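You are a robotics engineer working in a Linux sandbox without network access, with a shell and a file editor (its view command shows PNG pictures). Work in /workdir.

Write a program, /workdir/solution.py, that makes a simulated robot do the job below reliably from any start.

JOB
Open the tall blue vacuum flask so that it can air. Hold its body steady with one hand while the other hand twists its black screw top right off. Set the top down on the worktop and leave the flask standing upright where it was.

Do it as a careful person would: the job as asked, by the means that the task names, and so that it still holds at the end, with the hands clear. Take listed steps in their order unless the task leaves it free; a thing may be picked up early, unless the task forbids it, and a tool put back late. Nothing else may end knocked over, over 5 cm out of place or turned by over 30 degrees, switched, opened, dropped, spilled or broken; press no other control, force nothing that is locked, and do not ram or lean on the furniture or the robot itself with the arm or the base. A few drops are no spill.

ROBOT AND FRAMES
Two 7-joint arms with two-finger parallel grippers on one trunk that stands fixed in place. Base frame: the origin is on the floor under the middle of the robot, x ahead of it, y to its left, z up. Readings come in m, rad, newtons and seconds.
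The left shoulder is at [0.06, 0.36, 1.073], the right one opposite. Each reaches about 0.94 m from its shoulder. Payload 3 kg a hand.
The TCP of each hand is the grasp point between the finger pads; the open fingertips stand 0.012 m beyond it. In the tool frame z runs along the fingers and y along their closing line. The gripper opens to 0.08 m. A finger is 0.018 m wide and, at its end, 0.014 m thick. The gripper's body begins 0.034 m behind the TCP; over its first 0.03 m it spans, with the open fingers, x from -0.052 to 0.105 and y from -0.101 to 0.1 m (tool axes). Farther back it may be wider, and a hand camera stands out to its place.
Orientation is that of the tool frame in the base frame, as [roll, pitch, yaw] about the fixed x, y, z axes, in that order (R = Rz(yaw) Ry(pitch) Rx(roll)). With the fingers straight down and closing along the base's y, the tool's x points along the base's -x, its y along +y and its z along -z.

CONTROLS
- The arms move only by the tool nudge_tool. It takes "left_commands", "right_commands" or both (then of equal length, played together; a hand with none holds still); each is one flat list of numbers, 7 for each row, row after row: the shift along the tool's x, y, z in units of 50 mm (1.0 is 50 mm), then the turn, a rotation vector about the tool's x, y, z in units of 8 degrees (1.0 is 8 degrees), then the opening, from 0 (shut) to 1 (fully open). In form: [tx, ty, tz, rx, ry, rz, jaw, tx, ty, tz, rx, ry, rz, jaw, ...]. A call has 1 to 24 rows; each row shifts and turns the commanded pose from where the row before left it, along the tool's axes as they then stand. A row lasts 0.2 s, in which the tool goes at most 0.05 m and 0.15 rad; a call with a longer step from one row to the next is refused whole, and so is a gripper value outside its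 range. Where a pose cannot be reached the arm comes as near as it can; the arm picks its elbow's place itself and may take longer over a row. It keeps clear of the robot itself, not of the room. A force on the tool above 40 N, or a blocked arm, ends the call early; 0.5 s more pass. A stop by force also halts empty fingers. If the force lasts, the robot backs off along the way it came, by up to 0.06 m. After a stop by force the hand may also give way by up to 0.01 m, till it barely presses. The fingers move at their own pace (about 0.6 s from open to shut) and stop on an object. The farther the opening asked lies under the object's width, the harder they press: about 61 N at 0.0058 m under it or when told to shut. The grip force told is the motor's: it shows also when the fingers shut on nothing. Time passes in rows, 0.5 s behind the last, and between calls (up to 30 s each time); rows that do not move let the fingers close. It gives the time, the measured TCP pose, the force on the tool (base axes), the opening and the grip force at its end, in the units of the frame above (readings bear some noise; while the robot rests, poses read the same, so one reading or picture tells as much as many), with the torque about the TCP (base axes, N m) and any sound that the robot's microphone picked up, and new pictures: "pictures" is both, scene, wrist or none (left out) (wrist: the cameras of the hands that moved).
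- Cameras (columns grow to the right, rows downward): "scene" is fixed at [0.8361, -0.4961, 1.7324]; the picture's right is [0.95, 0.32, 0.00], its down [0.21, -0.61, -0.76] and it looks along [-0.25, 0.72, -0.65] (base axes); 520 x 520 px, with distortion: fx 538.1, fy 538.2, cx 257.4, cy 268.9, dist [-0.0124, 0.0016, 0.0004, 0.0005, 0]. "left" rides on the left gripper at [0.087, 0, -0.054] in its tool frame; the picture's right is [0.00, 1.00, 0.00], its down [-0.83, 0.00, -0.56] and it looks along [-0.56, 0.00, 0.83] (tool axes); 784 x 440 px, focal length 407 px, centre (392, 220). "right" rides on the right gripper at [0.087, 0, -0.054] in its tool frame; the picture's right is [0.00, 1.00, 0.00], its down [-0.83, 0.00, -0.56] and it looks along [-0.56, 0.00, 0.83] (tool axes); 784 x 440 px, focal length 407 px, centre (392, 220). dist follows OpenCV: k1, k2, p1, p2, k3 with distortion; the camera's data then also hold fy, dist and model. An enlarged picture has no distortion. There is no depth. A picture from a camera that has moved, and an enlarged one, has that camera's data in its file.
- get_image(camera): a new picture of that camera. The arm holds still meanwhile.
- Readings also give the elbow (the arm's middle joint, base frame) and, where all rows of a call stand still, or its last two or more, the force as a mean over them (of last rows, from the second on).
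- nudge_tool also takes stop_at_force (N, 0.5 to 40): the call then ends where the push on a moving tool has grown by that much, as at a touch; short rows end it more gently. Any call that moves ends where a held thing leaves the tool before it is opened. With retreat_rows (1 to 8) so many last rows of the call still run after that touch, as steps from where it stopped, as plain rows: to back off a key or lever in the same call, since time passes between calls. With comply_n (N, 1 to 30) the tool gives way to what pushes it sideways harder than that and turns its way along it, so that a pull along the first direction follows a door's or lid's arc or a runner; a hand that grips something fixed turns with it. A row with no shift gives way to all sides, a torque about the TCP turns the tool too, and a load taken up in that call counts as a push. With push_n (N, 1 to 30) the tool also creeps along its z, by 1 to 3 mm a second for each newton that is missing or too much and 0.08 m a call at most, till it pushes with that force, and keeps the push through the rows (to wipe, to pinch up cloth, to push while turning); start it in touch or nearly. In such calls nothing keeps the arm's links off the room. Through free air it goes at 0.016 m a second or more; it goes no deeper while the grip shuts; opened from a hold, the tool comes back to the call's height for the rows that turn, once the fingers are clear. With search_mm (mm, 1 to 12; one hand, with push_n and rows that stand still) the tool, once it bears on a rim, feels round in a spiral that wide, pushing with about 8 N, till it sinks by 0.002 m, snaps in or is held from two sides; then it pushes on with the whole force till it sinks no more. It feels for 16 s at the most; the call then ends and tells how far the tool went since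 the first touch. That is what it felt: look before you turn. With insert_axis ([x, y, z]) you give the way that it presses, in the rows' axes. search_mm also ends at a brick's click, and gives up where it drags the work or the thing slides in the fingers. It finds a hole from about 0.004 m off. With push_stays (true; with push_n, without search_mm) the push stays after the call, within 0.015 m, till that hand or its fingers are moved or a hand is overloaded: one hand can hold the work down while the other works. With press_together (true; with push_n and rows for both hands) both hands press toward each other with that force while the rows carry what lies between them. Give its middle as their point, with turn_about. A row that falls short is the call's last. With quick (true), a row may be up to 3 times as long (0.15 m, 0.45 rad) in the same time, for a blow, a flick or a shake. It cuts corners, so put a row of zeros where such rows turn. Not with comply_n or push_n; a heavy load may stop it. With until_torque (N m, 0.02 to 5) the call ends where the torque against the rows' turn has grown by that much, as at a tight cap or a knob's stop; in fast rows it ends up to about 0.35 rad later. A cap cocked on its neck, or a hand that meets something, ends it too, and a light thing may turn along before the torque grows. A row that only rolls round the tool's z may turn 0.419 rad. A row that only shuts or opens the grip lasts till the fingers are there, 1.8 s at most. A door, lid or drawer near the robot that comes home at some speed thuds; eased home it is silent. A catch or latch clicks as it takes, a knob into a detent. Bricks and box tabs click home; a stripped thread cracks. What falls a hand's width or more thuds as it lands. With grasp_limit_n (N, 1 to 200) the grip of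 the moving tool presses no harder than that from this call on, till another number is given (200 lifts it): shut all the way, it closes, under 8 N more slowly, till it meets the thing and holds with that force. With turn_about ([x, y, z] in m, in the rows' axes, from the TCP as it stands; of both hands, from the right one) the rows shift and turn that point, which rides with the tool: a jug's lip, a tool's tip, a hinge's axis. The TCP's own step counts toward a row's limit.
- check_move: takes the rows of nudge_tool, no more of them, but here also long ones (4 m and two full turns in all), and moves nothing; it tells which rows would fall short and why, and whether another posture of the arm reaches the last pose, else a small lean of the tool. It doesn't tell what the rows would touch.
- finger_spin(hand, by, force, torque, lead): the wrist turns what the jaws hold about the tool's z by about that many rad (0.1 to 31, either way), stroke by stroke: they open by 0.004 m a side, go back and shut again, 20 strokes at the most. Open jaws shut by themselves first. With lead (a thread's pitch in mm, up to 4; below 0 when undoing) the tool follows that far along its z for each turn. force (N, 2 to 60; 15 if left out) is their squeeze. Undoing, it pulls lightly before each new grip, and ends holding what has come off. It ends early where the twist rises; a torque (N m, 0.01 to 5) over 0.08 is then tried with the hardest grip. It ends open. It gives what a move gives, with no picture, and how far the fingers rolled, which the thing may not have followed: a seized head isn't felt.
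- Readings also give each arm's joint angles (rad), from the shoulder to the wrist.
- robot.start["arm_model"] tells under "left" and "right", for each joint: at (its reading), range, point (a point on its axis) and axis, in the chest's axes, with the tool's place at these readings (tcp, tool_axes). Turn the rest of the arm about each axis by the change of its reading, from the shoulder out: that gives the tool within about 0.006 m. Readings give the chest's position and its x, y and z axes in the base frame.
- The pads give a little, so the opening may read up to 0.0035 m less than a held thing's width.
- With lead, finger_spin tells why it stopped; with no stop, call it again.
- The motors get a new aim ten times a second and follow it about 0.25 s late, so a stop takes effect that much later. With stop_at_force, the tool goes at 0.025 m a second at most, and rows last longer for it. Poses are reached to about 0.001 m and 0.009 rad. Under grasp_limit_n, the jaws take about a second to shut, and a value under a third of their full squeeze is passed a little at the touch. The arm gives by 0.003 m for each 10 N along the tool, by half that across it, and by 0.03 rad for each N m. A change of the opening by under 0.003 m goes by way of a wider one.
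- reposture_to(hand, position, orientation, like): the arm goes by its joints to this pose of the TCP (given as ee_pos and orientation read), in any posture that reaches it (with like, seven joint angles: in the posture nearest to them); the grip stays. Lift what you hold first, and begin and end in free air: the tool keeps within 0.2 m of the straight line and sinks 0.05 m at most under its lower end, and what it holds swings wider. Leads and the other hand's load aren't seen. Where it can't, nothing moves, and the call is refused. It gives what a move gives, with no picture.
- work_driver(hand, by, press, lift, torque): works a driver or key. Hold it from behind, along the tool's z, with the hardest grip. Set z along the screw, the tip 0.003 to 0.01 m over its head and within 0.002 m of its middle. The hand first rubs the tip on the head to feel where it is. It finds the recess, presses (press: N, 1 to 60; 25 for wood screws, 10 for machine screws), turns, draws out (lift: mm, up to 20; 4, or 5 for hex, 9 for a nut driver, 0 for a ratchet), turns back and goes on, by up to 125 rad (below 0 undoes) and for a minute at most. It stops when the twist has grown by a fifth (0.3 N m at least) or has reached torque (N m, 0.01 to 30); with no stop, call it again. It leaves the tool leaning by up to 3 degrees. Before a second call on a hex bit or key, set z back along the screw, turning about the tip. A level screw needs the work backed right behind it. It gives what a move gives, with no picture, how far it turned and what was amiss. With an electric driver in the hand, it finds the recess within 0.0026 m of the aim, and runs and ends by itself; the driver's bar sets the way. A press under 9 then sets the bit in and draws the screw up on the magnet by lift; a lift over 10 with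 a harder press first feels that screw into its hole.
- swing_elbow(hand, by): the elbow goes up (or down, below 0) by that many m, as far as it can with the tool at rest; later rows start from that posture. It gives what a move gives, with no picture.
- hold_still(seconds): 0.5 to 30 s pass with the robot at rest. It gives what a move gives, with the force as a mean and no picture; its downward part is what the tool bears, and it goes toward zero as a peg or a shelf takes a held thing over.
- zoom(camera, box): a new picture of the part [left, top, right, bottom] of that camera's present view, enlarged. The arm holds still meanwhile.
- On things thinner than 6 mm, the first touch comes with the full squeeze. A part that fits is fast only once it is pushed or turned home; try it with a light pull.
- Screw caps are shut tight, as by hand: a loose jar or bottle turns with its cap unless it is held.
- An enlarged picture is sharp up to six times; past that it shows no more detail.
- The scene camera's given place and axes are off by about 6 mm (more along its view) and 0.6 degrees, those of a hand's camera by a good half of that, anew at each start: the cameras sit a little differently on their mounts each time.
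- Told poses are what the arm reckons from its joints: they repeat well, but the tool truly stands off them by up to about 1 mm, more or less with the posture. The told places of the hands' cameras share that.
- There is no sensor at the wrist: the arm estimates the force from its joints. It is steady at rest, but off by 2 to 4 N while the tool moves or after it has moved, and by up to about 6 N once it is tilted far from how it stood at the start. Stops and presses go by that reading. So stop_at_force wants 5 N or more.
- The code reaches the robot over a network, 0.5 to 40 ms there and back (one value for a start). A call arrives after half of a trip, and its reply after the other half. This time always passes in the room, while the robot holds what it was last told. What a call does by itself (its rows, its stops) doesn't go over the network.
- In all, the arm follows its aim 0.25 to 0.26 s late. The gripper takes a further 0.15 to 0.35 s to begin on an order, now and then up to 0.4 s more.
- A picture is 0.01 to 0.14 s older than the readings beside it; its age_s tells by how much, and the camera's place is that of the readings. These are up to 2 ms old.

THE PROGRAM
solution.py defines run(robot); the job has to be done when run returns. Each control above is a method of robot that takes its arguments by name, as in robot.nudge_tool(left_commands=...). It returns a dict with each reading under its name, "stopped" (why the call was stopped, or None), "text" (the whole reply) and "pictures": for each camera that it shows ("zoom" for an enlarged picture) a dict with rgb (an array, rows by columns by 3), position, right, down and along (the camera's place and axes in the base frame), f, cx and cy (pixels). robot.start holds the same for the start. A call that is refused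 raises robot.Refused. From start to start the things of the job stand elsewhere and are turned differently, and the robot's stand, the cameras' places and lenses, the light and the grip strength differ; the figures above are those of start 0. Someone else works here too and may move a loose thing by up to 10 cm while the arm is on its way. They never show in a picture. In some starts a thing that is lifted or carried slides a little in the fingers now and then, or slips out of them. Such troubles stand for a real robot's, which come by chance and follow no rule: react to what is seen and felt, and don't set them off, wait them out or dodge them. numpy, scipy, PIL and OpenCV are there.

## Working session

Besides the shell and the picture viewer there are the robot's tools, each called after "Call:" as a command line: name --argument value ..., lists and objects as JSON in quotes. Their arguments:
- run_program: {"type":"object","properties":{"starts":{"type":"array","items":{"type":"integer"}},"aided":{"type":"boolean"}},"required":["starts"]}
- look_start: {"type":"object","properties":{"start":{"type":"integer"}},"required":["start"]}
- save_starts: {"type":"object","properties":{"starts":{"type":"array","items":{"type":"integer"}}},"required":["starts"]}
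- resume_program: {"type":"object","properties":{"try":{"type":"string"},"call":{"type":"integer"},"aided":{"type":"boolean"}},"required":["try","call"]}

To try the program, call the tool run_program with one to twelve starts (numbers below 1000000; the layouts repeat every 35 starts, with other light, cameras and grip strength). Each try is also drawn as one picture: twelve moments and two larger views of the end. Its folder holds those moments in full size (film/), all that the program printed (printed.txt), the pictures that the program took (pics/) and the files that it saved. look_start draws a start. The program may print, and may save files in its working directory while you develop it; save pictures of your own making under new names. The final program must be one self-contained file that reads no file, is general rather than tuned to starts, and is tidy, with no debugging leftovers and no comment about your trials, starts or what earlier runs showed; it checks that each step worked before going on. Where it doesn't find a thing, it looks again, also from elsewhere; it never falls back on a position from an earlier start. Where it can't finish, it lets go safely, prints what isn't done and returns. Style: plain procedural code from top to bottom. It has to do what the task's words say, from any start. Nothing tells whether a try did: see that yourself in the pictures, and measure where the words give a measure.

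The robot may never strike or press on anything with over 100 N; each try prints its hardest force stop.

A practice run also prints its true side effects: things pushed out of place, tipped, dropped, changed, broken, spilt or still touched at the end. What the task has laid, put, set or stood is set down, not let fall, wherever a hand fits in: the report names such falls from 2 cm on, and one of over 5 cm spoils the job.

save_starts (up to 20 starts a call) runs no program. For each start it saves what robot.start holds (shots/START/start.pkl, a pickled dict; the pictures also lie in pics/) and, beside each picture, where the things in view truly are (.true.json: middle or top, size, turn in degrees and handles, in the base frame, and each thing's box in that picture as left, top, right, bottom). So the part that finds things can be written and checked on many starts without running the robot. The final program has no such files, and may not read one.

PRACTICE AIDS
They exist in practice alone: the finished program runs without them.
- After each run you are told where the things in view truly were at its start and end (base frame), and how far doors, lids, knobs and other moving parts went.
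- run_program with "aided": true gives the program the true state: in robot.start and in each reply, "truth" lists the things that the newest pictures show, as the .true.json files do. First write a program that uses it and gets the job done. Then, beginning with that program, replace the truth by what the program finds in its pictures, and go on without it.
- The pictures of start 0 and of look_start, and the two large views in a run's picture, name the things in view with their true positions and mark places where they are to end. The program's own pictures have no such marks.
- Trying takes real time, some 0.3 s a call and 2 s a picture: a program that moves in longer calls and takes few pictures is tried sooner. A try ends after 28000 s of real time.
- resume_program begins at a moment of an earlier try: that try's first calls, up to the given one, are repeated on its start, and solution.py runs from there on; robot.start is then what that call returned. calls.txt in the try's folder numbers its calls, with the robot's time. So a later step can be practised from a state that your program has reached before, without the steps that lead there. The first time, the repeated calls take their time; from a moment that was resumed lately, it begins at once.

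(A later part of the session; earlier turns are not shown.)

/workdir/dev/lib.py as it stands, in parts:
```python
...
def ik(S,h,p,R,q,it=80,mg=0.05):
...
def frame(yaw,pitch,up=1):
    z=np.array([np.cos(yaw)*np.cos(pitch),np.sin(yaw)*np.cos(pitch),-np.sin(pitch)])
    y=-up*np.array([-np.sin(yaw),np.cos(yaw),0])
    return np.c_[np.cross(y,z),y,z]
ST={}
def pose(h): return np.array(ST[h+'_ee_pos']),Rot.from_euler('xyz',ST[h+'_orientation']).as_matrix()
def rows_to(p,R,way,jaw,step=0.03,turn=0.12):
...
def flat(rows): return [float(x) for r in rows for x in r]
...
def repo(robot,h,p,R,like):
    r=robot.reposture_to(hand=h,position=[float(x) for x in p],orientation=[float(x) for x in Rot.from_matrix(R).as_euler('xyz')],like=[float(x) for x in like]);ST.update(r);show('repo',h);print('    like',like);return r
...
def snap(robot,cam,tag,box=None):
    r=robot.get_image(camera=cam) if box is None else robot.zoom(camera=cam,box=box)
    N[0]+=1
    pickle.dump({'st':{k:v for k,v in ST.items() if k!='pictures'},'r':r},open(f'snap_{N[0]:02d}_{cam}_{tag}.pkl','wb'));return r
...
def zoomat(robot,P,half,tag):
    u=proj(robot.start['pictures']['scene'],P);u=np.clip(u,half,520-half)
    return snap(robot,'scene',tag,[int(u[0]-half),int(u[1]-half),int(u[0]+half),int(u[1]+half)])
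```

View /workdir/runs/003_start0/film.png

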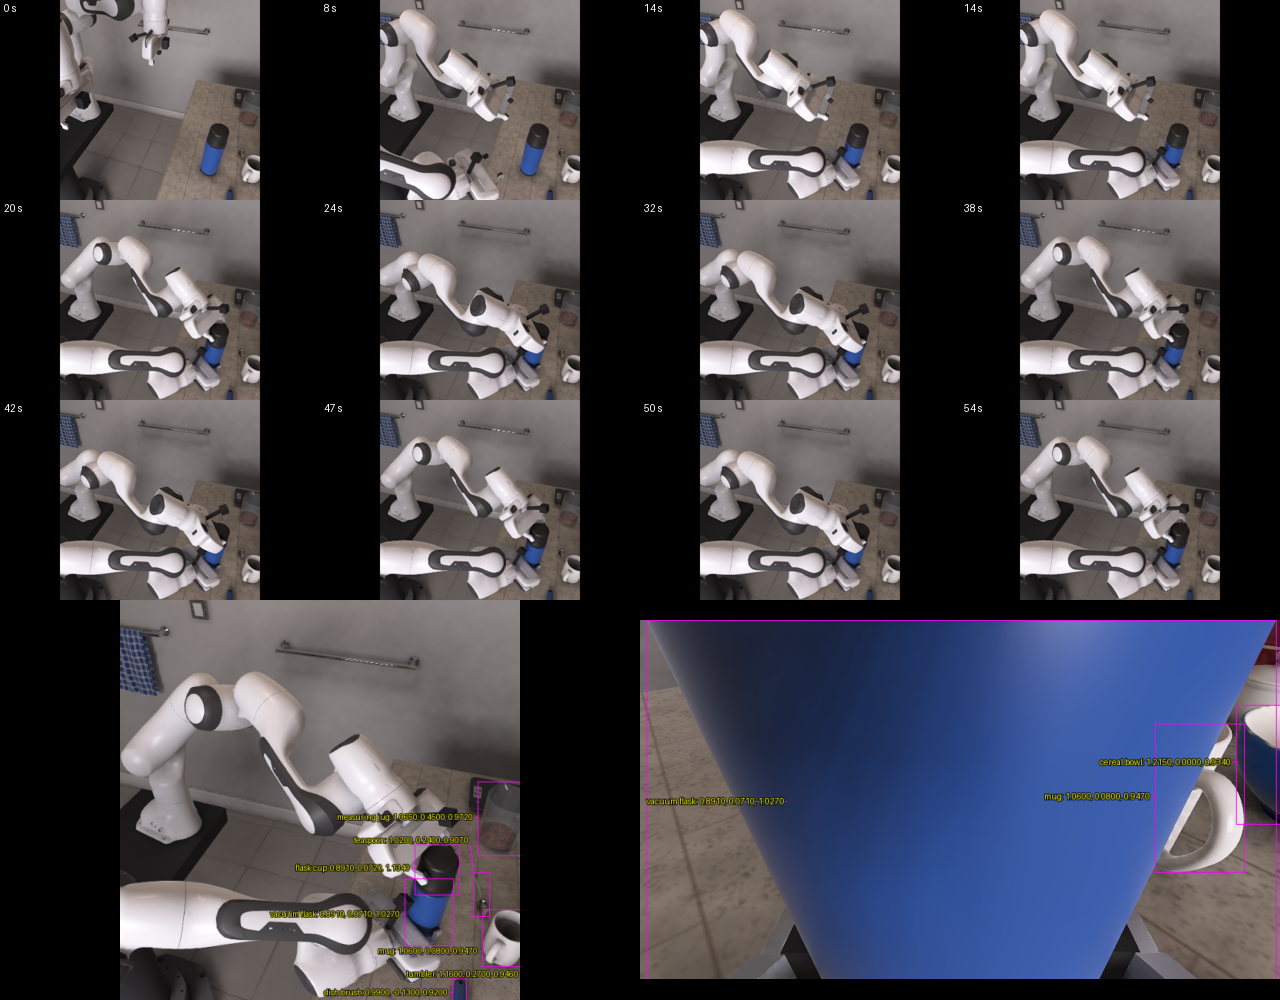

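```bash
cd /workdir; cat > dev/tile.py <<'E'
import sys,cv2,numpy as np
out,n,w=sys.argv[1],int(sys.argv[2]),int(sys.argv[3]);ims=[]
for f in sys.argv[4:]:
    im=cv2.imread(f);im=cv2.resize(im,(w,int(im.shape[0]*w/im.shape[1])),interpolation=cv2.INTER_AREA);cv2.putText(im,'/'.join(f.split('/')[1::2])[-34:],(4,14),0,.45,(0,255,255),1);ims.append(im)
h=max(i.shape[0] for i in ims)
ims=[np.pad(i,((0,h-i.shape[0]),(0,0),(0,0))) for i in ims]
while len(ims)%n:ims.append(ims[0]*0)
cv2.imwrite(out,np.vstack([np.hstack(ims[k:k+n]) for k in range(0,len(ims),n)]))
E
P=runs/003_start0/pics; python3 dev/tile.py dev/a.png 2 784 $P/002_left.png $P/017_left.png $P/020_left.png $P/005_right.png $P/007_right.png $P/009_right.png; python3 dev/tile.py dev/b.png 2 600 $P/018_zoom.png $P/021_zoom.png; cat $P/018_zoom.json; file $P/018_zoom.png
```

```text
{"position": [0.8361, -0.4961, 1.7324], "right": [0.9467, 0.3221, 0.0], "down": [0.2088, -0.6137, -0.7614], "along": [-0.2452, 0.7208, -0.6483], "f": 2790.5, "cx": -568.6, "cy": -176.8, "age_s": 0.058}bash: file: command not found
```

View /workdir/dev/a.png

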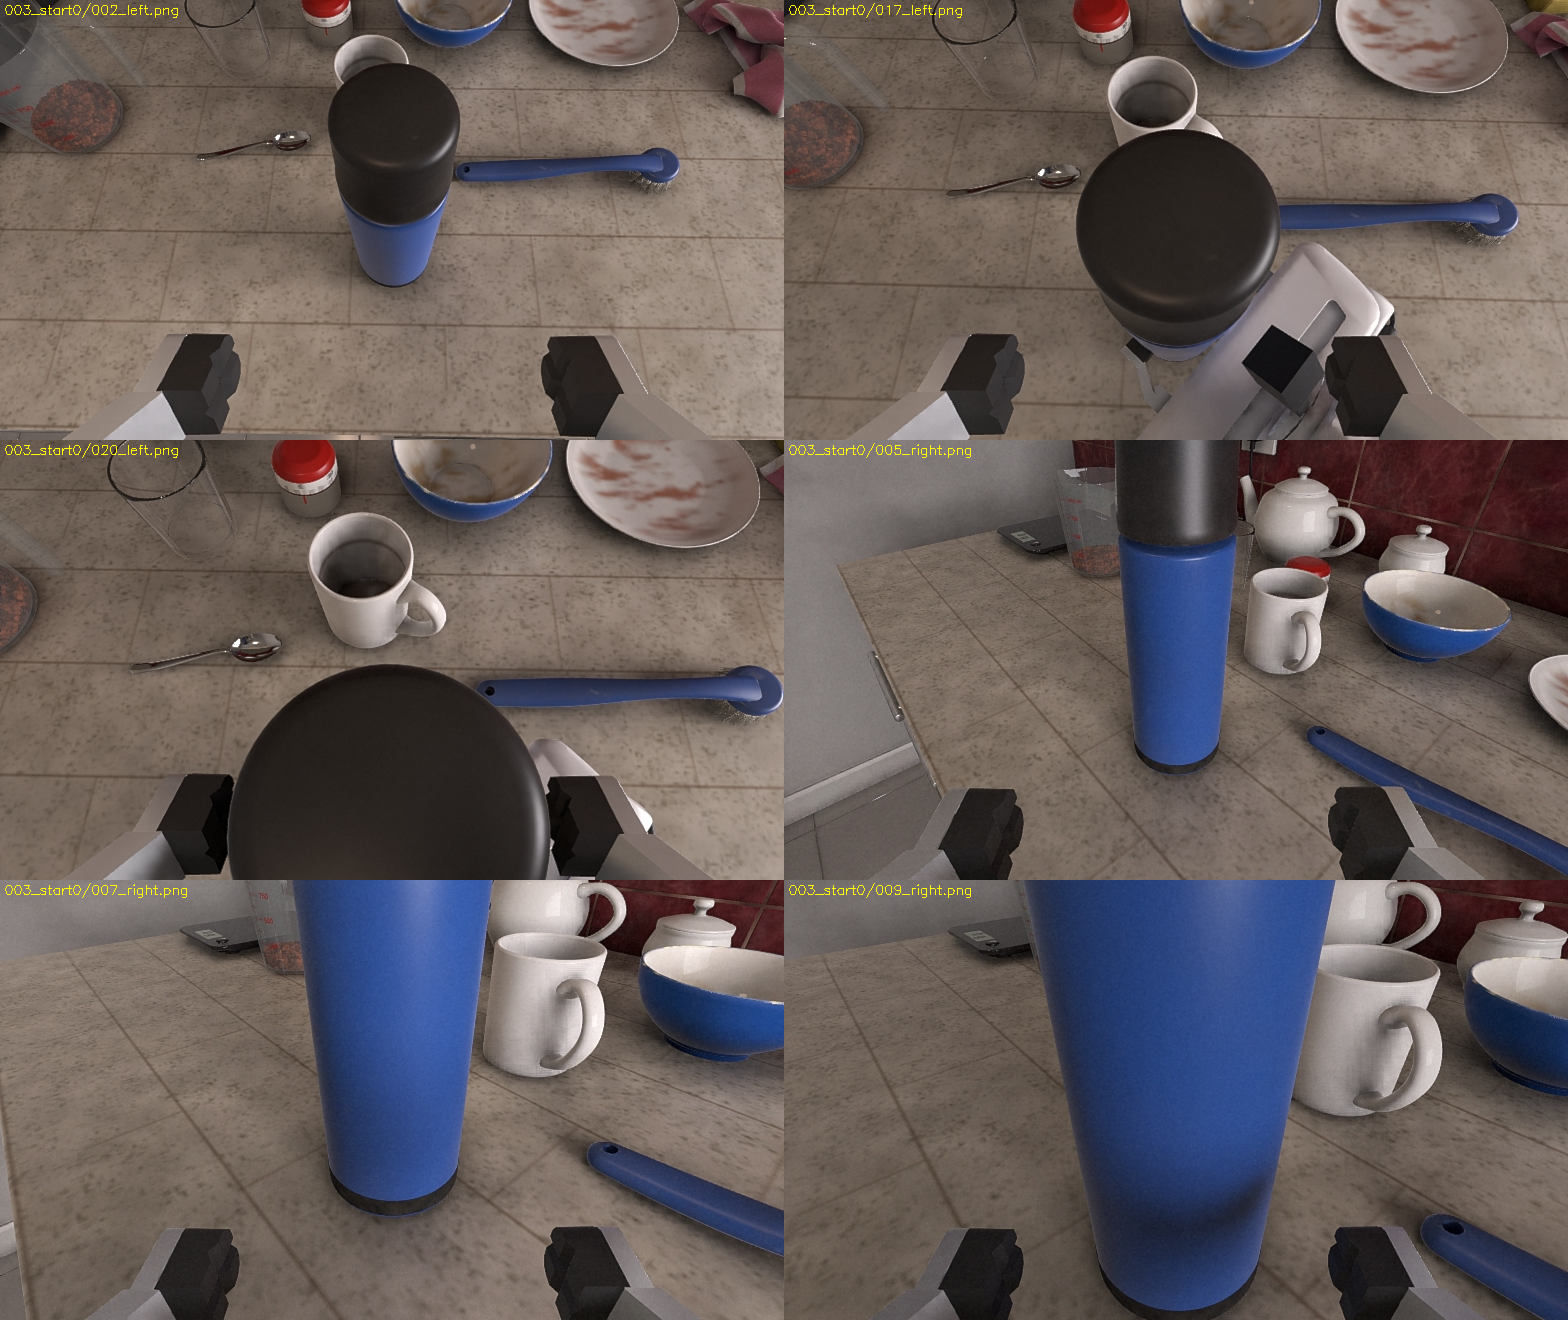

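View /workdir/dev/b.png

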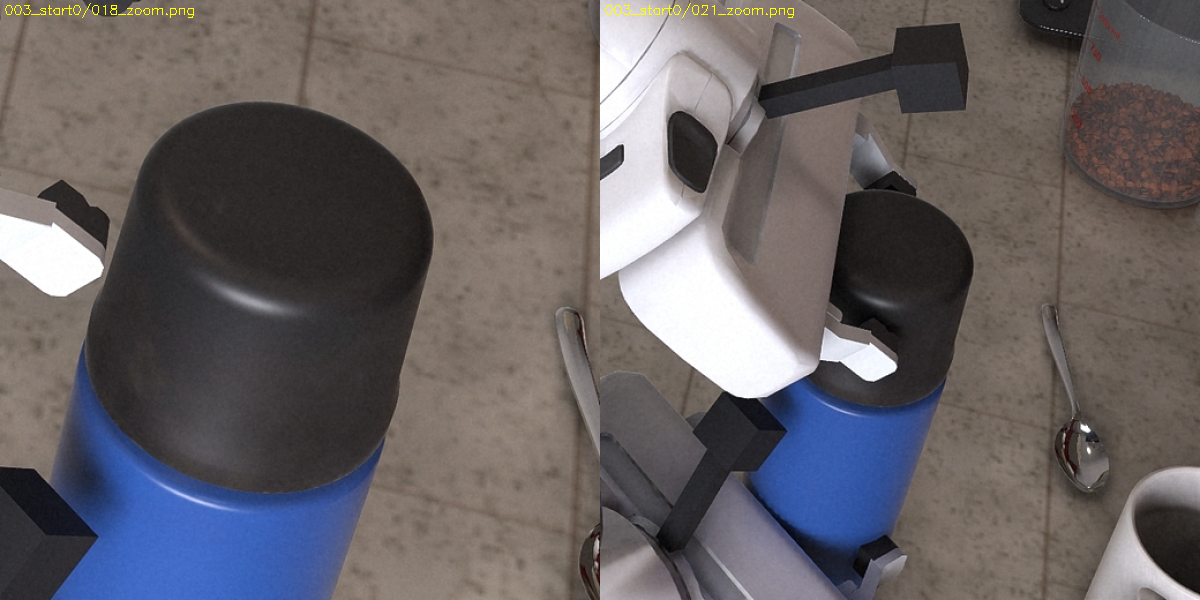

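```bash
cd /workdir; cat > dev/e2.py <<'E'
from kin import *
np.set_printoptions(precision=2,suppress=True,linewidth=150)
for d in (.58,.64,.72,.78,.82,.86,.88,.9,.92):
  b=-.4;c=np.array([.06,.36])+d*np.array([np.cos(b),np.sin(b)])
  pit=np.interp(d,[.66,.80,.88,.92],[72,56,37,27])
  q0,e=ik('left',np.r_[c,1.15],frame(b+.26,np.radians(pit)),[.4,.4,0,1.6,-.5,.6,-2.4])
  print(d,pit)
  for dy,z in ((-20,1.153),(15,1.153),(45,1.153),(15,1.23)):
    R=frame(b+np.radians(dy),np.radians(pit));p=np.r_[c,z]-0.006*R[:,2]*[1,1,0]
    q,e=ik('left',p,R,q0);print('   ',dy,z,q,round(e,4))
E
cd dev; python3 e2.py; cd ..
cat > dev/x2.py <<'E'
AIM={}
def mv(robot,h,way,jaw,step=0.03,turn=0.12,tag='mv',**k):
    rows=rows_to(*AIM[h],way,jaw,step,turn)
    for i in range(0,len(rows),24):
        r=robot.nudge_tool(**{h+'_commands':flat(rows[i:i+24])},**k);ST.update(r)
        if r['stopped']:break
    p,R=pose(h);AIM[h]=pose(h) if r['stopped'] else way[-1]
    o='left' if h=='right' else 'right'
    extra=[l for l in r['text'].split('\n') if not l.startswith(('left_','right_','chest','clock')) and 'joints allow' not in l]
    print(tag,h[0],ST['clock'],r['stopped'],'e',np.round((p-way[-1][0])*1000,1),np.round(Rot.from_matrix(R@way[-1][1].T).as_rotvec()*1000),'F',ST[h+'_ft_force'],ST[o+'_ft_force'][2],'Tz',ST[h+'_torque'][2],'w',ST[h+'_gripper_width'],ST[h+'_joint angles'] if tag in('mv','back','turn') else '',*extra);return r
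def tru(robot):
    t=robot.get_image(camera='scene')['truth']
    print('     TRUE',[(x['centre'],x['yaw'],x['tilt']) for x in t if 'flask' in x['name']])
def run(robot):
    S=robot.start;ST.update(S)
    c=np.array([t for t in S['truth'] if t['name']=='vacuum flask'][0]['centre'][:2])
    tw,ho,sg=('left','right',1) if c[1]>0 else ('right','left',-1)
    bt=np.arctan2(c[1]-sg*.36,c[0]-.06);bh=np.arctan2(c[1]+sg*.36,c[0]-.06)
    dt=np.hypot(c[1]-sg*.36,c[0]-.06);dh=np.hypot(c[1]+sg*.36,c[0]-.06)
    Rh=frame(bh+sg*np.radians(np.interp(dh,[.75,.92],[35,22])),0.03);ph=np.r_[c,0.985]-0.007*Rh[:,2]
    q,e=ik(S,ho,ph,Rh,[.25,.9,.3,1.2,2.05,.7,.6]);print(q,e)
    pre=ph-0.12*Rh[:,2]
    q,e=ik(S,ho,pre,Rh,q)
    hi=pre-0.08*Rh[:,2]+[0,0,0.05]
    q,e=ik(S,ho,hi,Rh,q)
    pd=np.interp(dt,[.66,.80,.88,.92],[72,56,37,27]);pit=np.radians(pd)
    s=np.interp(pd,[35,70],[.007,.001]);h=np.interp(pd,[35,70],[.012,.017])
    def at(a,rise=0,back=0):
        y=bt+np.radians(a);R=frame(y,pit)
        return np.r_[c-s*np.array([np.cos(y),np.sin(y)]),1.165-h+rise]-back*R[:,2],R
    a0,a1=sorted((-sg*18,sg*42))
    qt,e=ik(S,tw,*at(sg*15),[.4,.4,0,1.6,-.5,.6,-2.4]);qt,e=ik(S,tw,*at(sg*15,0,.15),qt);print(qt,e)
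    AIM[tw]=at(sg*15,0,.15);repo(robot,tw,*AIM[tw],qt)
    snap(robot,tw,'far')
    AIM[ho]=hi,Rh;repo(robot,ho,hi,Rh,q)
    snap(robot,ho,'far')
    mv(robot,ho,[(pre,Rh)],1);snap(robot,ho,'pre')
    mv(robot,ho,[(ph-0.06*Rh[:,2],Rh)],1);t=snap(robot,ho,'near')['truth']
    if np.linalg.norm(c-[x for x in t if x['name']=='vacuum flask'][0]['centre'][:2])>0.002: print('MOVED');return
    mv(robot,ho,[(ph,Rh)],1,0.01)
    mv(robot,ho,[(ph,Rh)],0,tag='close');tru(robot)
    mv(robot,tw,[at(a0,0,.06)],1);snap(robot,tw,'near')
    mv(robot,tw,[at(a0,0,.025)],1);snap(robot,tw,'near')
    mv(robot,tw,[at(a0)],1,0.01);snap(robot,tw,'at')
    rise=0;lead=0.004/360
    for k in range(20):
        mv(robot,tw,[AIM[tw]],0,tag='close')
        mv(robot,tw,[at(a,rise+(a-a0)*lead) for a in np.linspace(a0,a1,13)[1:]]+[at(a1,rise+60*lead)]*2,0,tag='turn');rise+=60*lead
        mv(robot,tw,[at(a1,rise+.004)]*3,0,.002,tag='pull');tru(robot)
        if ST[tw+'_ft_force'][2]>-3.5 and k>2: break
        mv(robot,tw,[at(a1,rise)],0,tag='down')
        mv(robot,tw,[AIM[tw]],1,tag='open')
        mv(robot,tw,[at(a,rise,.025) for a in np.linspace(a1,a0,9)]+[at(a0,rise)],1,.0125,.14,tag='back')
    mv(robot,tw,[at(sg*15,rise+.004)],0,tag='mid')
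    mv(robot,tw,[at(sg*15,rise+.07)],0,0.01,tag='lift',stop_at_force=10);tru(robot)
    snap(robot,tw,'lifted');zoomat(robot,np.r_[c,1.15],70,'neck')
    p,R=AIM[tw];p=p+[0,sg*.2,0]
    mv(robot,tw,[(p,R)],0);p=np.r_[p[:2],.9+.066-h+.02]
    mv(robot,tw,[(p,R)],0);snap(robot,tw,'low')
    print(mv(robot,tw,[(p-[0,0,.03],R)],0,0.002,stop_at_force=6)['text'][:200]);tru(robot)
    mv(robot,tw,[AIM[tw]],1,tag='open')
    mv(robot,tw,[(AIM[tw][0]-.1*R[:,2],R)],1);snap(robot,tw,'left')
    mv(robot,ho,[AIM[ho]],1,tag='open')
    mv(robot,ho,[(pre,Rh)],1,.015);mv(robot,ho,[(pre-.1*Rh[:,2]+[0,0,.15],Rh)],1);snap(robot,ho,'left')
E
cat dev/lib.py dev/x2.py > solution.py
```

```text
0.58 72.0
    -20 1.153 [ 0.31 -0.11  0.06  2.07  0.16  0.89 -3.6 ] 0.0
    15 1.153 [ 0.27 -0.11  0.15  2.08 -0.09  0.87 -2.82] 0.0
    45 1.153 [ 0.25 -0.07  0.21  2.   -0.26  1.01 -2.18] 0.0001
    15 1.23 [ 0.27 -0.13  0.15  1.91 -0.07  1.07 -2.84] 0.0001
0.64 72.0
    -20 1.153 [ 0.2   0.07  0.18  1.85  0.12  0.92 -3.57] 0.0
    15 1.153 [ 0.26  0.07  0.16  1.86 -0.12  0.91 -2.8 ] 0.0
    45 1.153 [ 0.32  0.12  0.15  1.77 -0.29  1.06 -2.17] 0.0001
    15 1.23 [ 0.26  0.06  0.16  1.68 -0.11  1.1  -2.82] 0.0001
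0.72 65.14285714285715
    -20 1.153 [ 0.11  0.29  0.3   1.63  0.09  0.84 -3.56] 0.0
    15 1.153 [ 0.29  0.27  0.15  1.64 -0.22  0.83 -2.74] 0.0
    45 1.153 [ 0.43  0.34  0.05  1.5  -0.4   1.05 -2.13] 0.0
    15 1.23 [ 0.29  0.26  0.16  1.45 -0.19  1.02 -2.78] 0.0002
0.78 58.285714285714285
    -20 1.153 [ 0.05  0.46  0.41  1.45  0.03  0.75 -3.54] 0.0001
    15 1.153 [ 0.32  0.43  0.12  1.45 -0.3   0.74 -2.69] 0.0
    45 1.153 [ 0.51  0.53 -0.04  1.26 -0.46  1.03 -2.1 ] 0.0
    15 1.23 [ 0.32  0.43  0.14  1.26 -0.27  0.93 -2.74] 0.0
0.82 51.25000000000002
    -20 1.153 [-0.    0.59  0.51  1.34 -0.03  0.64 -3.53] 0.0
    15 1.153 [ 0.35  0.53  0.09  1.35 -0.37  0.64 -2.64] 0.0
    45 1.153 [ 0.57  0.66 -0.13  1.09 -0.51  1.   -2.07] 0.0
    15 1.23 [ 0.35  0.53  0.12  1.16 -0.33  0.82 -2.7 ] 0.0
0.86 41.75000000000001
    -20 1.153 [-0.07  0.75  0.66  1.23 -0.17  0.49 -3.51] 0.0
    15 1.153 [ 0.38  0.65  0.04  1.23 -0.49  0.48 -2.53] 0.0001
    45 1.153 [ 0.62  0.82 -0.22  0.89 -0.58  0.95 -2.02] 0.0001
    15 1.23 [ 0.37  0.64  0.09  1.06 -0.43  0.66 -2.63] 0.0
0.88 37.0
    -20 1.153 [-0.09  0.86  0.74  1.14 -0.26  0.43 -3.5 ] 0.0
    15 1.153 [ 0.4   0.72  0.01  1.15 -0.55  0.42 -2.47] 0.0001
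    45 1.153 [ 0.62  0.94 -0.26  0.72 -0.6   0.95 -2.01] 0.0
    15 1.23 [ 0.38  0.71  0.07  0.98 -0.48  0.6  -2.59] 0.0
0.9 32.0
    -20 1.153 [-0.08  0.97  0.82  1.04 -0.36  0.38 -3.5 ] 0.0002
    15 1.153 [ 0.42  0.8  -0.03  1.04 -0.61  0.36 -2.41] 0.0002
    45 1.153 [ 0.65  1.2  -0.66  0.55 -0.21  1.   -2.1 ] 0.0093
    15 1.23 [ 0.39  0.81  0.05  0.86 -0.53  0.54 -2.55] 0.0
0.92 27.0
    -20 1.153 [-0.04  1.1   0.9   0.88 -0.42  0.35 -3.54] 0.0
    15 1.153 [ 0.43  0.91 -0.07  0.89 -0.65  0.32 -2.35] 0.0
    45 1.153 [ 0.82  1.08 -0.83  0.72 -0.19  0.8  -2.03] 0.2363
    15 1.23 [ 0.4   0.95  0.03  0.65 -0.56  0.52 -2.54] 0.0001
```

Call:
run_program --starts '[13]' --aided true

```text
start 13: the program ran to its end; ended at 112 s after 80 calls; force stops 0; side effects: none; picture: runs/004_start13/film.png
truly, at the start (base frame, m): vacuum flask middle [0.787, -0.227, 1.026], turned -159.0 degrees; flask cup middle [0.787, -0.227, 1.132], turned -160.0 degrees
truly, at the end (base frame, m): vacuum flask middle [0.787, -0.227, 1.026], turned -161.0 degrees; flask cup middle [0.787, -0.426, 0.933], turned -134.0 degrees; dish brush middle [0.94, -0.18, 0.92], turned -90.0 degrees; dish cloth middle [1.111, -0.481, 0.914], its own corners [[1.072, -0.45, 0.901], [1.028, -0.525, 0.902], [1.194, -0.552, 0.901], [1.203, -0.382, 0.904]], 29% lying open; mug middle [1.01, 0.03, 0.947], turned -120.0 degrees; teaspoon middle [0.97, 0.19, 0.907], turned -80.0 degrees; store cupboard drawer middle [0.95, -0.692, 0.777], slid to 0.0 (shut 0.0, open 0.595)
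truly, parts that move: pan cupboard drawer slides from 0 (shut) to 595 (open) mm: 0 at the start, 0 to 0 on the way, 0 at the end; store cupboard drawer slides from 0 (shut) to 595 (open) mm: 0 at the start, 0 to 0 on the way, 0 at the end
 Tz -0.03 w 0.0801 
back r 84.6 None e [ 0.2  0.8 -5.6] [-2. -0. -6.] F [-2.2, 0.8, 0.5] -2.1 Tz 0.01 w 0.0801 [0.0, 0.407, 0.316, 1.447, -0.55, 1.037, -2.093]
close r 86.2 None e [-0.2  0.2 -5.6] [-1. -3. -5.] F [-1.3, -1.5, 3.5] -1.8 Tz -0.04 w 0.0714 
turn r 89.5 None e [-0.5  0.2 -6.2] [-6. -2. -6.] F [0.5, -2.4, 0.1] -2.6 Tz -0.05 w 0.0714 [-0.384, 0.387, 0.639, 1.59, -0.124, 0.782, -3.398]
pull r 91.0 None e [-0.4  0.7 -6.6] [-6. -2. -6.] F [0.3, -2.5, -1.2] -3.1 Tz -0.07 w 0.0714 
     TRUE [([0.788, -0.227, 1.027], -161.0, 0), ([0.788, -0.225, 1.14], -101.0, 0)]
mid r 92.5 None e [-0.1  0.6 -6.9] [-1.  1. -6.] F [-1.4, -1.6, 0.2] -2.9 Tz -0.01 w 0.0714 
lift r 95.7 None e [ 0.1  0.7 -6.7] [-1.  1. -6.] F [-0.7, 0.1, -0.4] -2.9 Tz -0.02 w 0.0714 
     TRUE [([0.787, -0.227, 1.026], -161.0, 0), ([0.788, -0.225, 1.206], -134.0, 0)]
mv r 97.7 None e [-1.4  0.9 -5.6] [ 1.  1. -3.] F [-0.2, 0.0, 0.1] -3.0 Tz -0.15 w 0.0714 [-0.431, 0.281, 0.398, 1.506, -0.141, 0.908, -3.07]
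mv r 100.0 None e [-1.   0.8 -5.2] [-2. -1. -4.] F [-1.6, 0.1, 0.5] -3.1 Tz 0.02 w 0.0714 [-0.374, 0.504, 0.293, 1.841, -0.325, 0.356, -2.929]
mv r 103.2 stopped in row 13 (right hand): the force on the tool changed by as much as was asked; the commanded pose now lies on the row's line, as far along as the tool got e [-1.2  0.6  4.7] [-1.  1. -6.] F [-1.9, -0.2, 0.6] -3.4 Tz 0.12 w 0.0714 [-0.363, 0.538, 0.276, 1.845, -0.346, 0.319, -2.911] stopped in row 13 (right hand): the force on the tool changed by as much as was asked; the commanded pose now lies on the row's line, as far along as the tool got
clock: 103.2
left_ee_pos: [0.7836, -0.2214, 0.9853]
left_orientation: [-3.105, -1.539, -1.101]
left_ft_force: [-3.2, -1.3, -3.4]
left_torque: [-0.68, -0.67, 0.01]
left_gripper_width: 0.0728
left_finge
     TRUE [([0.787, -0.227, 1.026], -161.0, 0), ([0.787, -0.426, 0.933], -134.0, 0)]
open r 104.1 None e [-0.1  0.1  0. ] [ 2. -0.  1.] F [-1.8, -0.2, 1.0] -3.4 Tz 0.04 w 0.0801 
mv r 106.2 None e [-0.6 -0.2  0.8] [-0. -1. -5.] F [-0.9, 0.0, 0.6] -5.3 Tz -0.06 w 0.0801 [-0.48, 0.274, 0.396, 2.0, -0.216, 0.422, -3.002]
open l 107.3 None e [ 0.  -0.5 -0. ] [ 1. -0. -1.] F [-2.4, -1.1, -5.9] -0.6 Tz -0.11 w 0.0801 
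mv l 109.6 None e [ 0.8  0.2 -0. ] [ 0. -1.  1.] F [-1.8, -3.1, -6.4] 1.1 Tz -0.16 w 0.0801 [0.175, 0.791, 0.483, 1.518, 2.257, 0.654, 0.368]
mv l 111.5 None e [ 0.9 -1.3  0.2] [ 3.  3. -1.] F [-3.4, -3.7, -5.7] 0.5 Tz -0.02 w 0.0801 [-0.024, 0.297, 0.552, 1.883, 2.18, 0.682, 0.639]
```

```bash
cd /workdir; cut -c1-110 runs/004_start13/printed.txt | head -66; ls runs/004_start13/pics/*png | tr '\n' ' '
```

```text
[0.5461 1.2343 0.2837 0.6924 2.0024 0.4394 0.7964] 3.816184550149685e-05
[ 0.1681  0.0975  0.0781  1.5568 -0.1775  1.0438 -2.762 ] 5.651533991513707e-06
repo right t 4.6 stop None [0.7169, -0.2212, 1.2821] [3.141, -0.471, -0.078] F [-1.4, 0.5, 0.2] T [0.02, -0.07
    like [ 0.1681  0.0975  0.0781  1.5568 -0.1775  1.0438 -2.762 ]
repo left t 8.4 stop None [0.6868, -0.0459, 1.0409] [-3.086, -1.542, -1.119] F [-3.3, -3.6, -4.4] T [-0.54, -0
    like [0.047  0.4958 0.4865 1.852  2.2683 0.7602 0.4285]
mv l 9.7 None e [-0.2  0.3  0.4] [ 2. -4. -1.] F [-2.1, -0.6, -4.3] -0.8 Tz -0.29 w 0.0801 [0.202, 0.777, 0.44
mv l 10.8 None e [ 0.1  1.  -0.4] [ 3. -2. -2.] F [-3.9, -0.7, -5.9] 0.2 Tz -0.14 w 0.0801 [0.328, 0.953, 0.41
mv l 12.8 None e [-0.3 -0.6  0.2] [ 3. -1. -1.] F [-2.1, -1.6, -4.6] 0.8 Tz -0.28 w 0.0801 [0.534, 1.239, 0.32
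close l 14.4 None e [ 0.  -0.5  0.4] [ 1. -1. -1.] F [-2.8, -3.3, -5.0] 1.4 Tz -0.1 w 0.0731 
     TRUE [([0.787, -0.227, 1.026], -160.0, 0), ([0.787, -0.227, 1.132], -160.0, 0)]
mv r 15.8 None e [-0.1  0.3 -0. ] [ 2. -0. -6.] F [-0.8, 1.3, 1.3] -5.1 Tz -0.03 w 0.0801 [0.297, 0.316, -0.01
mv r 16.9 None e [ 0.6 -0.2 -0.1] [ 1.  0. -5.] F [-1.7, 0.1, 0.7] -5.8 Tz 0.15 w 0.0801 [0.279, 0.354, -0.019
mv r 18.0 None e [ 0.4 -0.5  0.3] [ 1.  0. -5.] F [-1.4, 1.0, 1.6] -5.8 Tz -0.05 w 0.0801 [0.267, 0.387, -0.02
close r 19.8 None e [ 0.2 -0.4  0.2] [1. 0. 4.] F [-0.8, -0.5, 0.7] -6.2 Tz 0.03 w 0.0714 
turn r 23.1 None e [-0.7 -0.4 -0.1] [-3. -3.  2.] F [-0.2, -2.3, 3.2] -5.6 Tz -0.05 w 0.0714 [-0.089, 0.333, 0
pull r 24.6 None e [ 0.1 -0.5 -3.2] [-4. -2.  1.] F [-0.1, -1.4, -7.2] -3.2 Tz 0.02 w 0.0714 
     TRUE [([0.787, -0.227, 1.027], -160.0, 0), ([0.787, -0.226, 1.133], -100.0, 0)]
down r 25.4 None e [ 0.2 -0.6 -0.1] [-2.  0.  2.] F [-0.3, -0.2, 0.6] -3.3 Tz -0.1 w 0.0714 
open r 26.3 None e [ 0.2 -0.5 -0.6] [-2.  0.  2.] F [0.2, -0.7, 1.0] -2.8 Tz -0.06 w 0.0801 
back r 29.2 None e [-0.1 -0.4 -0.7] [-0. -1. -3.] F [-1.8, 0.5, 1.1] -2.3 Tz -0.04 w 0.0801 [0.206, 0.386, 0.0
close r 30.8 None e [-0.5 -0.5 -0.8] [-0. -3. -2.] F [-2.4, 0.1, 0.8] -2.8 Tz 0.03 w 0.0728 
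turn r 34.1 None e [-0.7  0.  -0.8] [-4. -3. -1.] F [1.0, -2.0, 2.2] -2.2 Tz -0.01 w 0.0728 [-0.154, 0.339, 0.
pull r 35.6 None e [ 0.1  0.3 -4.8] [-6. -2. -1.] F [0.0, -1.0, -7.0] -1.4 Tz 0.0 w 0.0728 
     TRUE [([0.788, -0.226, 1.027], -160.0, 0), ([0.788, -0.226, 1.134], -40.0, 0)]
down r 36.3 None e [ 0.   0.1 -1. ] [-6. -2. -1.] F [-0.9, -2.2, 0.5] -1.7 Tz -0.06 w 0.0728 
open r 37.2 None e [-0.3  0.4 -1.8] [ 0. -3. -2.] F [0.0, -1.0, -1.0] -1.2 Tz 0.04 w 0.0801 
back r 40.1 None e [-0.   0.2 -1.3] [-3. -3.  0.] F [-2.5, 0.3, -0.1] -1.8 Tz 0.09 w 0.0801 [0.155, 0.387, 0.1
close r 41.8 None e [-0.4 -0.2 -1.8] [-4. -5.  1.] F [-2.3, -0.5, 0.4] -2.2 Tz -0.08 w 0.0728 
turn r 45.1 None e [-0.5  0.1 -1.6] [-3. -5. -4.] F [0.3, -3.6, 2.4] -2.6 Tz 0.03 w 0.0728 [-0.211, 0.347, 0.4
pull r 46.6 None e [ 0.3  0.1 -5.6] [-7. -0. -6.] F [-0.5, -1.5, -8.3] -2.2 Tz 0.01 w 0.0728 
     TRUE [([0.788, -0.227, 1.027], -160.0, 0), ([0.788, -0.226, 1.134], 19.0, 0)]
down r 47.3 None e [ 0.4  0.1 -1.8] [-5.  1. -5.] F [-0.7, -1.4, 0.0] -2.5 Tz -0.02 w 0.0728 
open r 48.2 None e [ 0.1  0.  -2.5] [-4. -1. -5.] F [0.3, -1.3, 0.6] -2.5 Tz -0.02 w 0.0801 
back r 51.1 None e [-0.   0.5 -2.7] [-1. -1. -5.] F [-2.4, 0.3, 1.6] -2.4 Tz 0.23 w 0.0801 [0.108, 0.393, 0.17
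close r 52.7 None e [-0.5  0.  -2.6] [-1. -1. -6.] F [-1.3, -0.7, 0.7] -2.7 Tz -0.09 w 0.0714 
turn r 56.0 None e [-0.5  0.1 -2.9] [-5. -2. -6.] F [0.2, -2.7, 2.1] -2.0 Tz 0.1 w 0.0714 [-0.26, 0.358, 0.489
pull r 57.5 None e [-0.3  0.  -6.6] [-6. -1. -6.] F [-1.1, -1.0, -7.9] -2.3 Tz -0.07 w 0.0714 
     TRUE [([0.788, -0.227, 1.027], -160.0, 0), ([0.788, -0.226, 1.135], 79.0, 0)]
down r 58.3 None e [-0.3 -0.2 -2.8] [-5. -1. -6.] F [-2.4, -1.7, -0.6] -2.8 Tz -0.01 w 0.0714 
open r 59.4 None e [-0.3 -0.2 -3.8] [-5. -1. -6.] F [0.6, -1.3, 0.2] -2.7 Tz -0.05 w 0.0801 
back r 62.3 None e [-0.2  0.3 -3.6] [ 2. -3. -5.] F [-2.1, 0.5, 0.4] -2.5 Tz -0.03 w 0.0801 [0.066, 0.394, 0.2
close r 63.9 None e [-0.4 -0.1 -4.1] [ 2. -3. -5.] F [-2.3, 0.4, 0.2] -2.3 Tz 0.05 w 0.0728 
turn r 67.2 None e [-0.4  0.1 -3.9] [-4.  1. -4.] F [0.0, -2.3, 3.3] -2.2 Tz 0.05 w 0.0728 [-0.305, 0.368, 0.5
pull r 68.7 None e [ 0.2  0.2 -7.5] [-6.  3. -7.] F [-1.5, -1.3, -8.4] -0.8 Tz -0.12 w 0.0728 
     TRUE [([0.788, -0.226, 1.027], -161.0, 1), ([0.788, -0.225, 1.136], 139.0, 1)]
down r 69.4 None e [ 0.   0.1 -3.8] [-6.  1. -8.] F [-1.9, -1.1, -0.5] -1.0 Tz -0.16 w 0.0728 
open r 70.3 None e [ 0.   0.1 -4.7] [-6.  1. -8.] F [-0.8, 0.0, 0.6] -1.0 Tz -0.15 w 0.0801 
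back r 73.2 None e [ 0.5  0.1 -4.9] [-3.  3. -5.] F [-2.6, 1.1, 1.8] -0.4 Tz 0.01 w 0.0801 [0.033, 0.405, 0.27
close r 74.8 None e [-0.  -0.2 -4.7] [-5.  2. -7.] F [-1.3, -1.3, 0.5] -0.1 Tz -0.02 w 0.0728 
turn r 78.2 None e [-0.7  0.4 -4.6] [-9. -4. -2.] F [0.0, -3.1, 2.9] -1.3 Tz -0.2 w 0.0728 [-0.347, 0.375, 0.5
pull r 79.7 None e [ 0.1  0.  -8.3] [-9. -4. -4.] F [0.4, -1.2, -7.6] -1.0 Tz -0.03 w 0.0728 
     TRUE [([0.788, -0.227, 1.027], -161.0, 0), ([0.787, -0.226, 1.136], -161.0, 0)]
down r 80.4 None e [ 0.3  0.2 -4.6] [-7. -3. -3.] F [-1.3, -3.3, -0.2] -2.2 Tz -0.01 w 0.0728 
open r 81.7 None e [ 0.   0.9 -5.9] [ 2. -3. -4.] F [0.3, -0.4, 0.4] -1.8 Tz -0.03 w 0.0801 
back r 84.6 None e [ 0.2  0.8 -5.6] [-2. -0. -6.] F [-2.2, 0.8, 0.5] -2.1 Tz 0.01 w 0.0801 [0.0, 0.407, 0.316,
close r 86.2 None e [-0.2  0.2 -5.6] [-1. -3. -5.] F [-1.3, -1.5, 3.5] -1.8 Tz -0.04 w 0.0714 
turn r 89.5 None e [-0.5  0.2 -6.2] [-6. -2. -6.] F [0.5, -2.4, 0.1] -2.6 Tz -0.05 w 0.0714 [-0.384, 0.387, 0.
pull r 91.0 None e [-0.4  0.7 -6.6] [-6. -2. -6.] F [0.3, -2.5, -1.2] -3.1 Tz -0.07 w 0.0714 
     TRUE [([0.788, -0.227, 1.027], -161.0, 0), ([0.788, -0.225, 1.14], -101.0, 0)]
mid r 92.5 None e [-0.1  0.6 -6.9] [-1.  1. -6.] F [-1.4, -1.6, 0.2] -2.9 Tz -0.01 w 0.0714 
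lift r 95.7 None e [ 0.1  0.7 -6.7] [-1.  1. -6.] F [-0.7, 0.1, -0.4] -2.9 Tz -0.02 w 0.0714 
     TRUE [([0.787, -0.227, 1.026], -161.0, 0), ([0.788, -0.225, 1.206], -134.0, 0)]
mv r 97.7 None e [-1.4  0.9 -5.6] [ 1.  1. -3.] F [-0.2, 0.0, 0.1] -3.0 Tz -0.15 w 0.0714 [-0.431, 0.281, 0.39
mv r 100.0 None e [-1.   0.8 -5.2] [-2. -1. -4.] F [-1.6, 0.1, 0.5] -3.1 Tz 0.02 w 0.0714 [-0.374, 0.504, 0.29
mv r 103.2 stopped in row 13 (right hand): the force on the tool changed by as much as was asked; the commande
runs/004_start13/pics/000_left.png runs/004_start13/pics/000_right.png runs/004_start13/pics/000_scene.png runs/004_start13/pics/002_right.png runs/004_start13/pics/005_left.png runs/004_start13/pics/007_left.png runs/004_start13/pics/009_left.png runs/004_start13/pics/013_scene.png runs/004_start13/pics/015_right.png runs/004_start13/pics/017_right.png runs/004_start13/pics/019_right.png runs/004_start13/pics/024_scene.png runs/004_start13/pics/032_scene.png runs/004_start13/pics/040_scene.png runs/004_start13/pics/048_scene.png runs/004_start13/pics/056_scene.png runs/004_start13/pics/064_scene.png runs/004_start13/pics/072_scene.png runs/004_start13/pics/075_scene.png runs/004_start13/pics/076_right.png runs/004_start13/pics/077_zoom.png runs/004_start13/pics/080_right.png runs/004_start13/pics/083_scene.png runs/004_start13/pics/086_right.png runs/004_start13/pics/091_left.png 
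```

```bash
cd /workdir; P=runs/004_start13/pics; python3 dev/tile.py dev/a.png 3 600 $P/002_right.png $P/005_left.png $P/015_right.png $P/017_right.png $P/019_right.png $P/076_right.png $P/080_right.png $P/086_right.png $P/091_left.png;  python3 dev/tile.py dev/b.png 2 450 $P/077_zoom.png $P/083_scene.png
```

```text
(no output)
```

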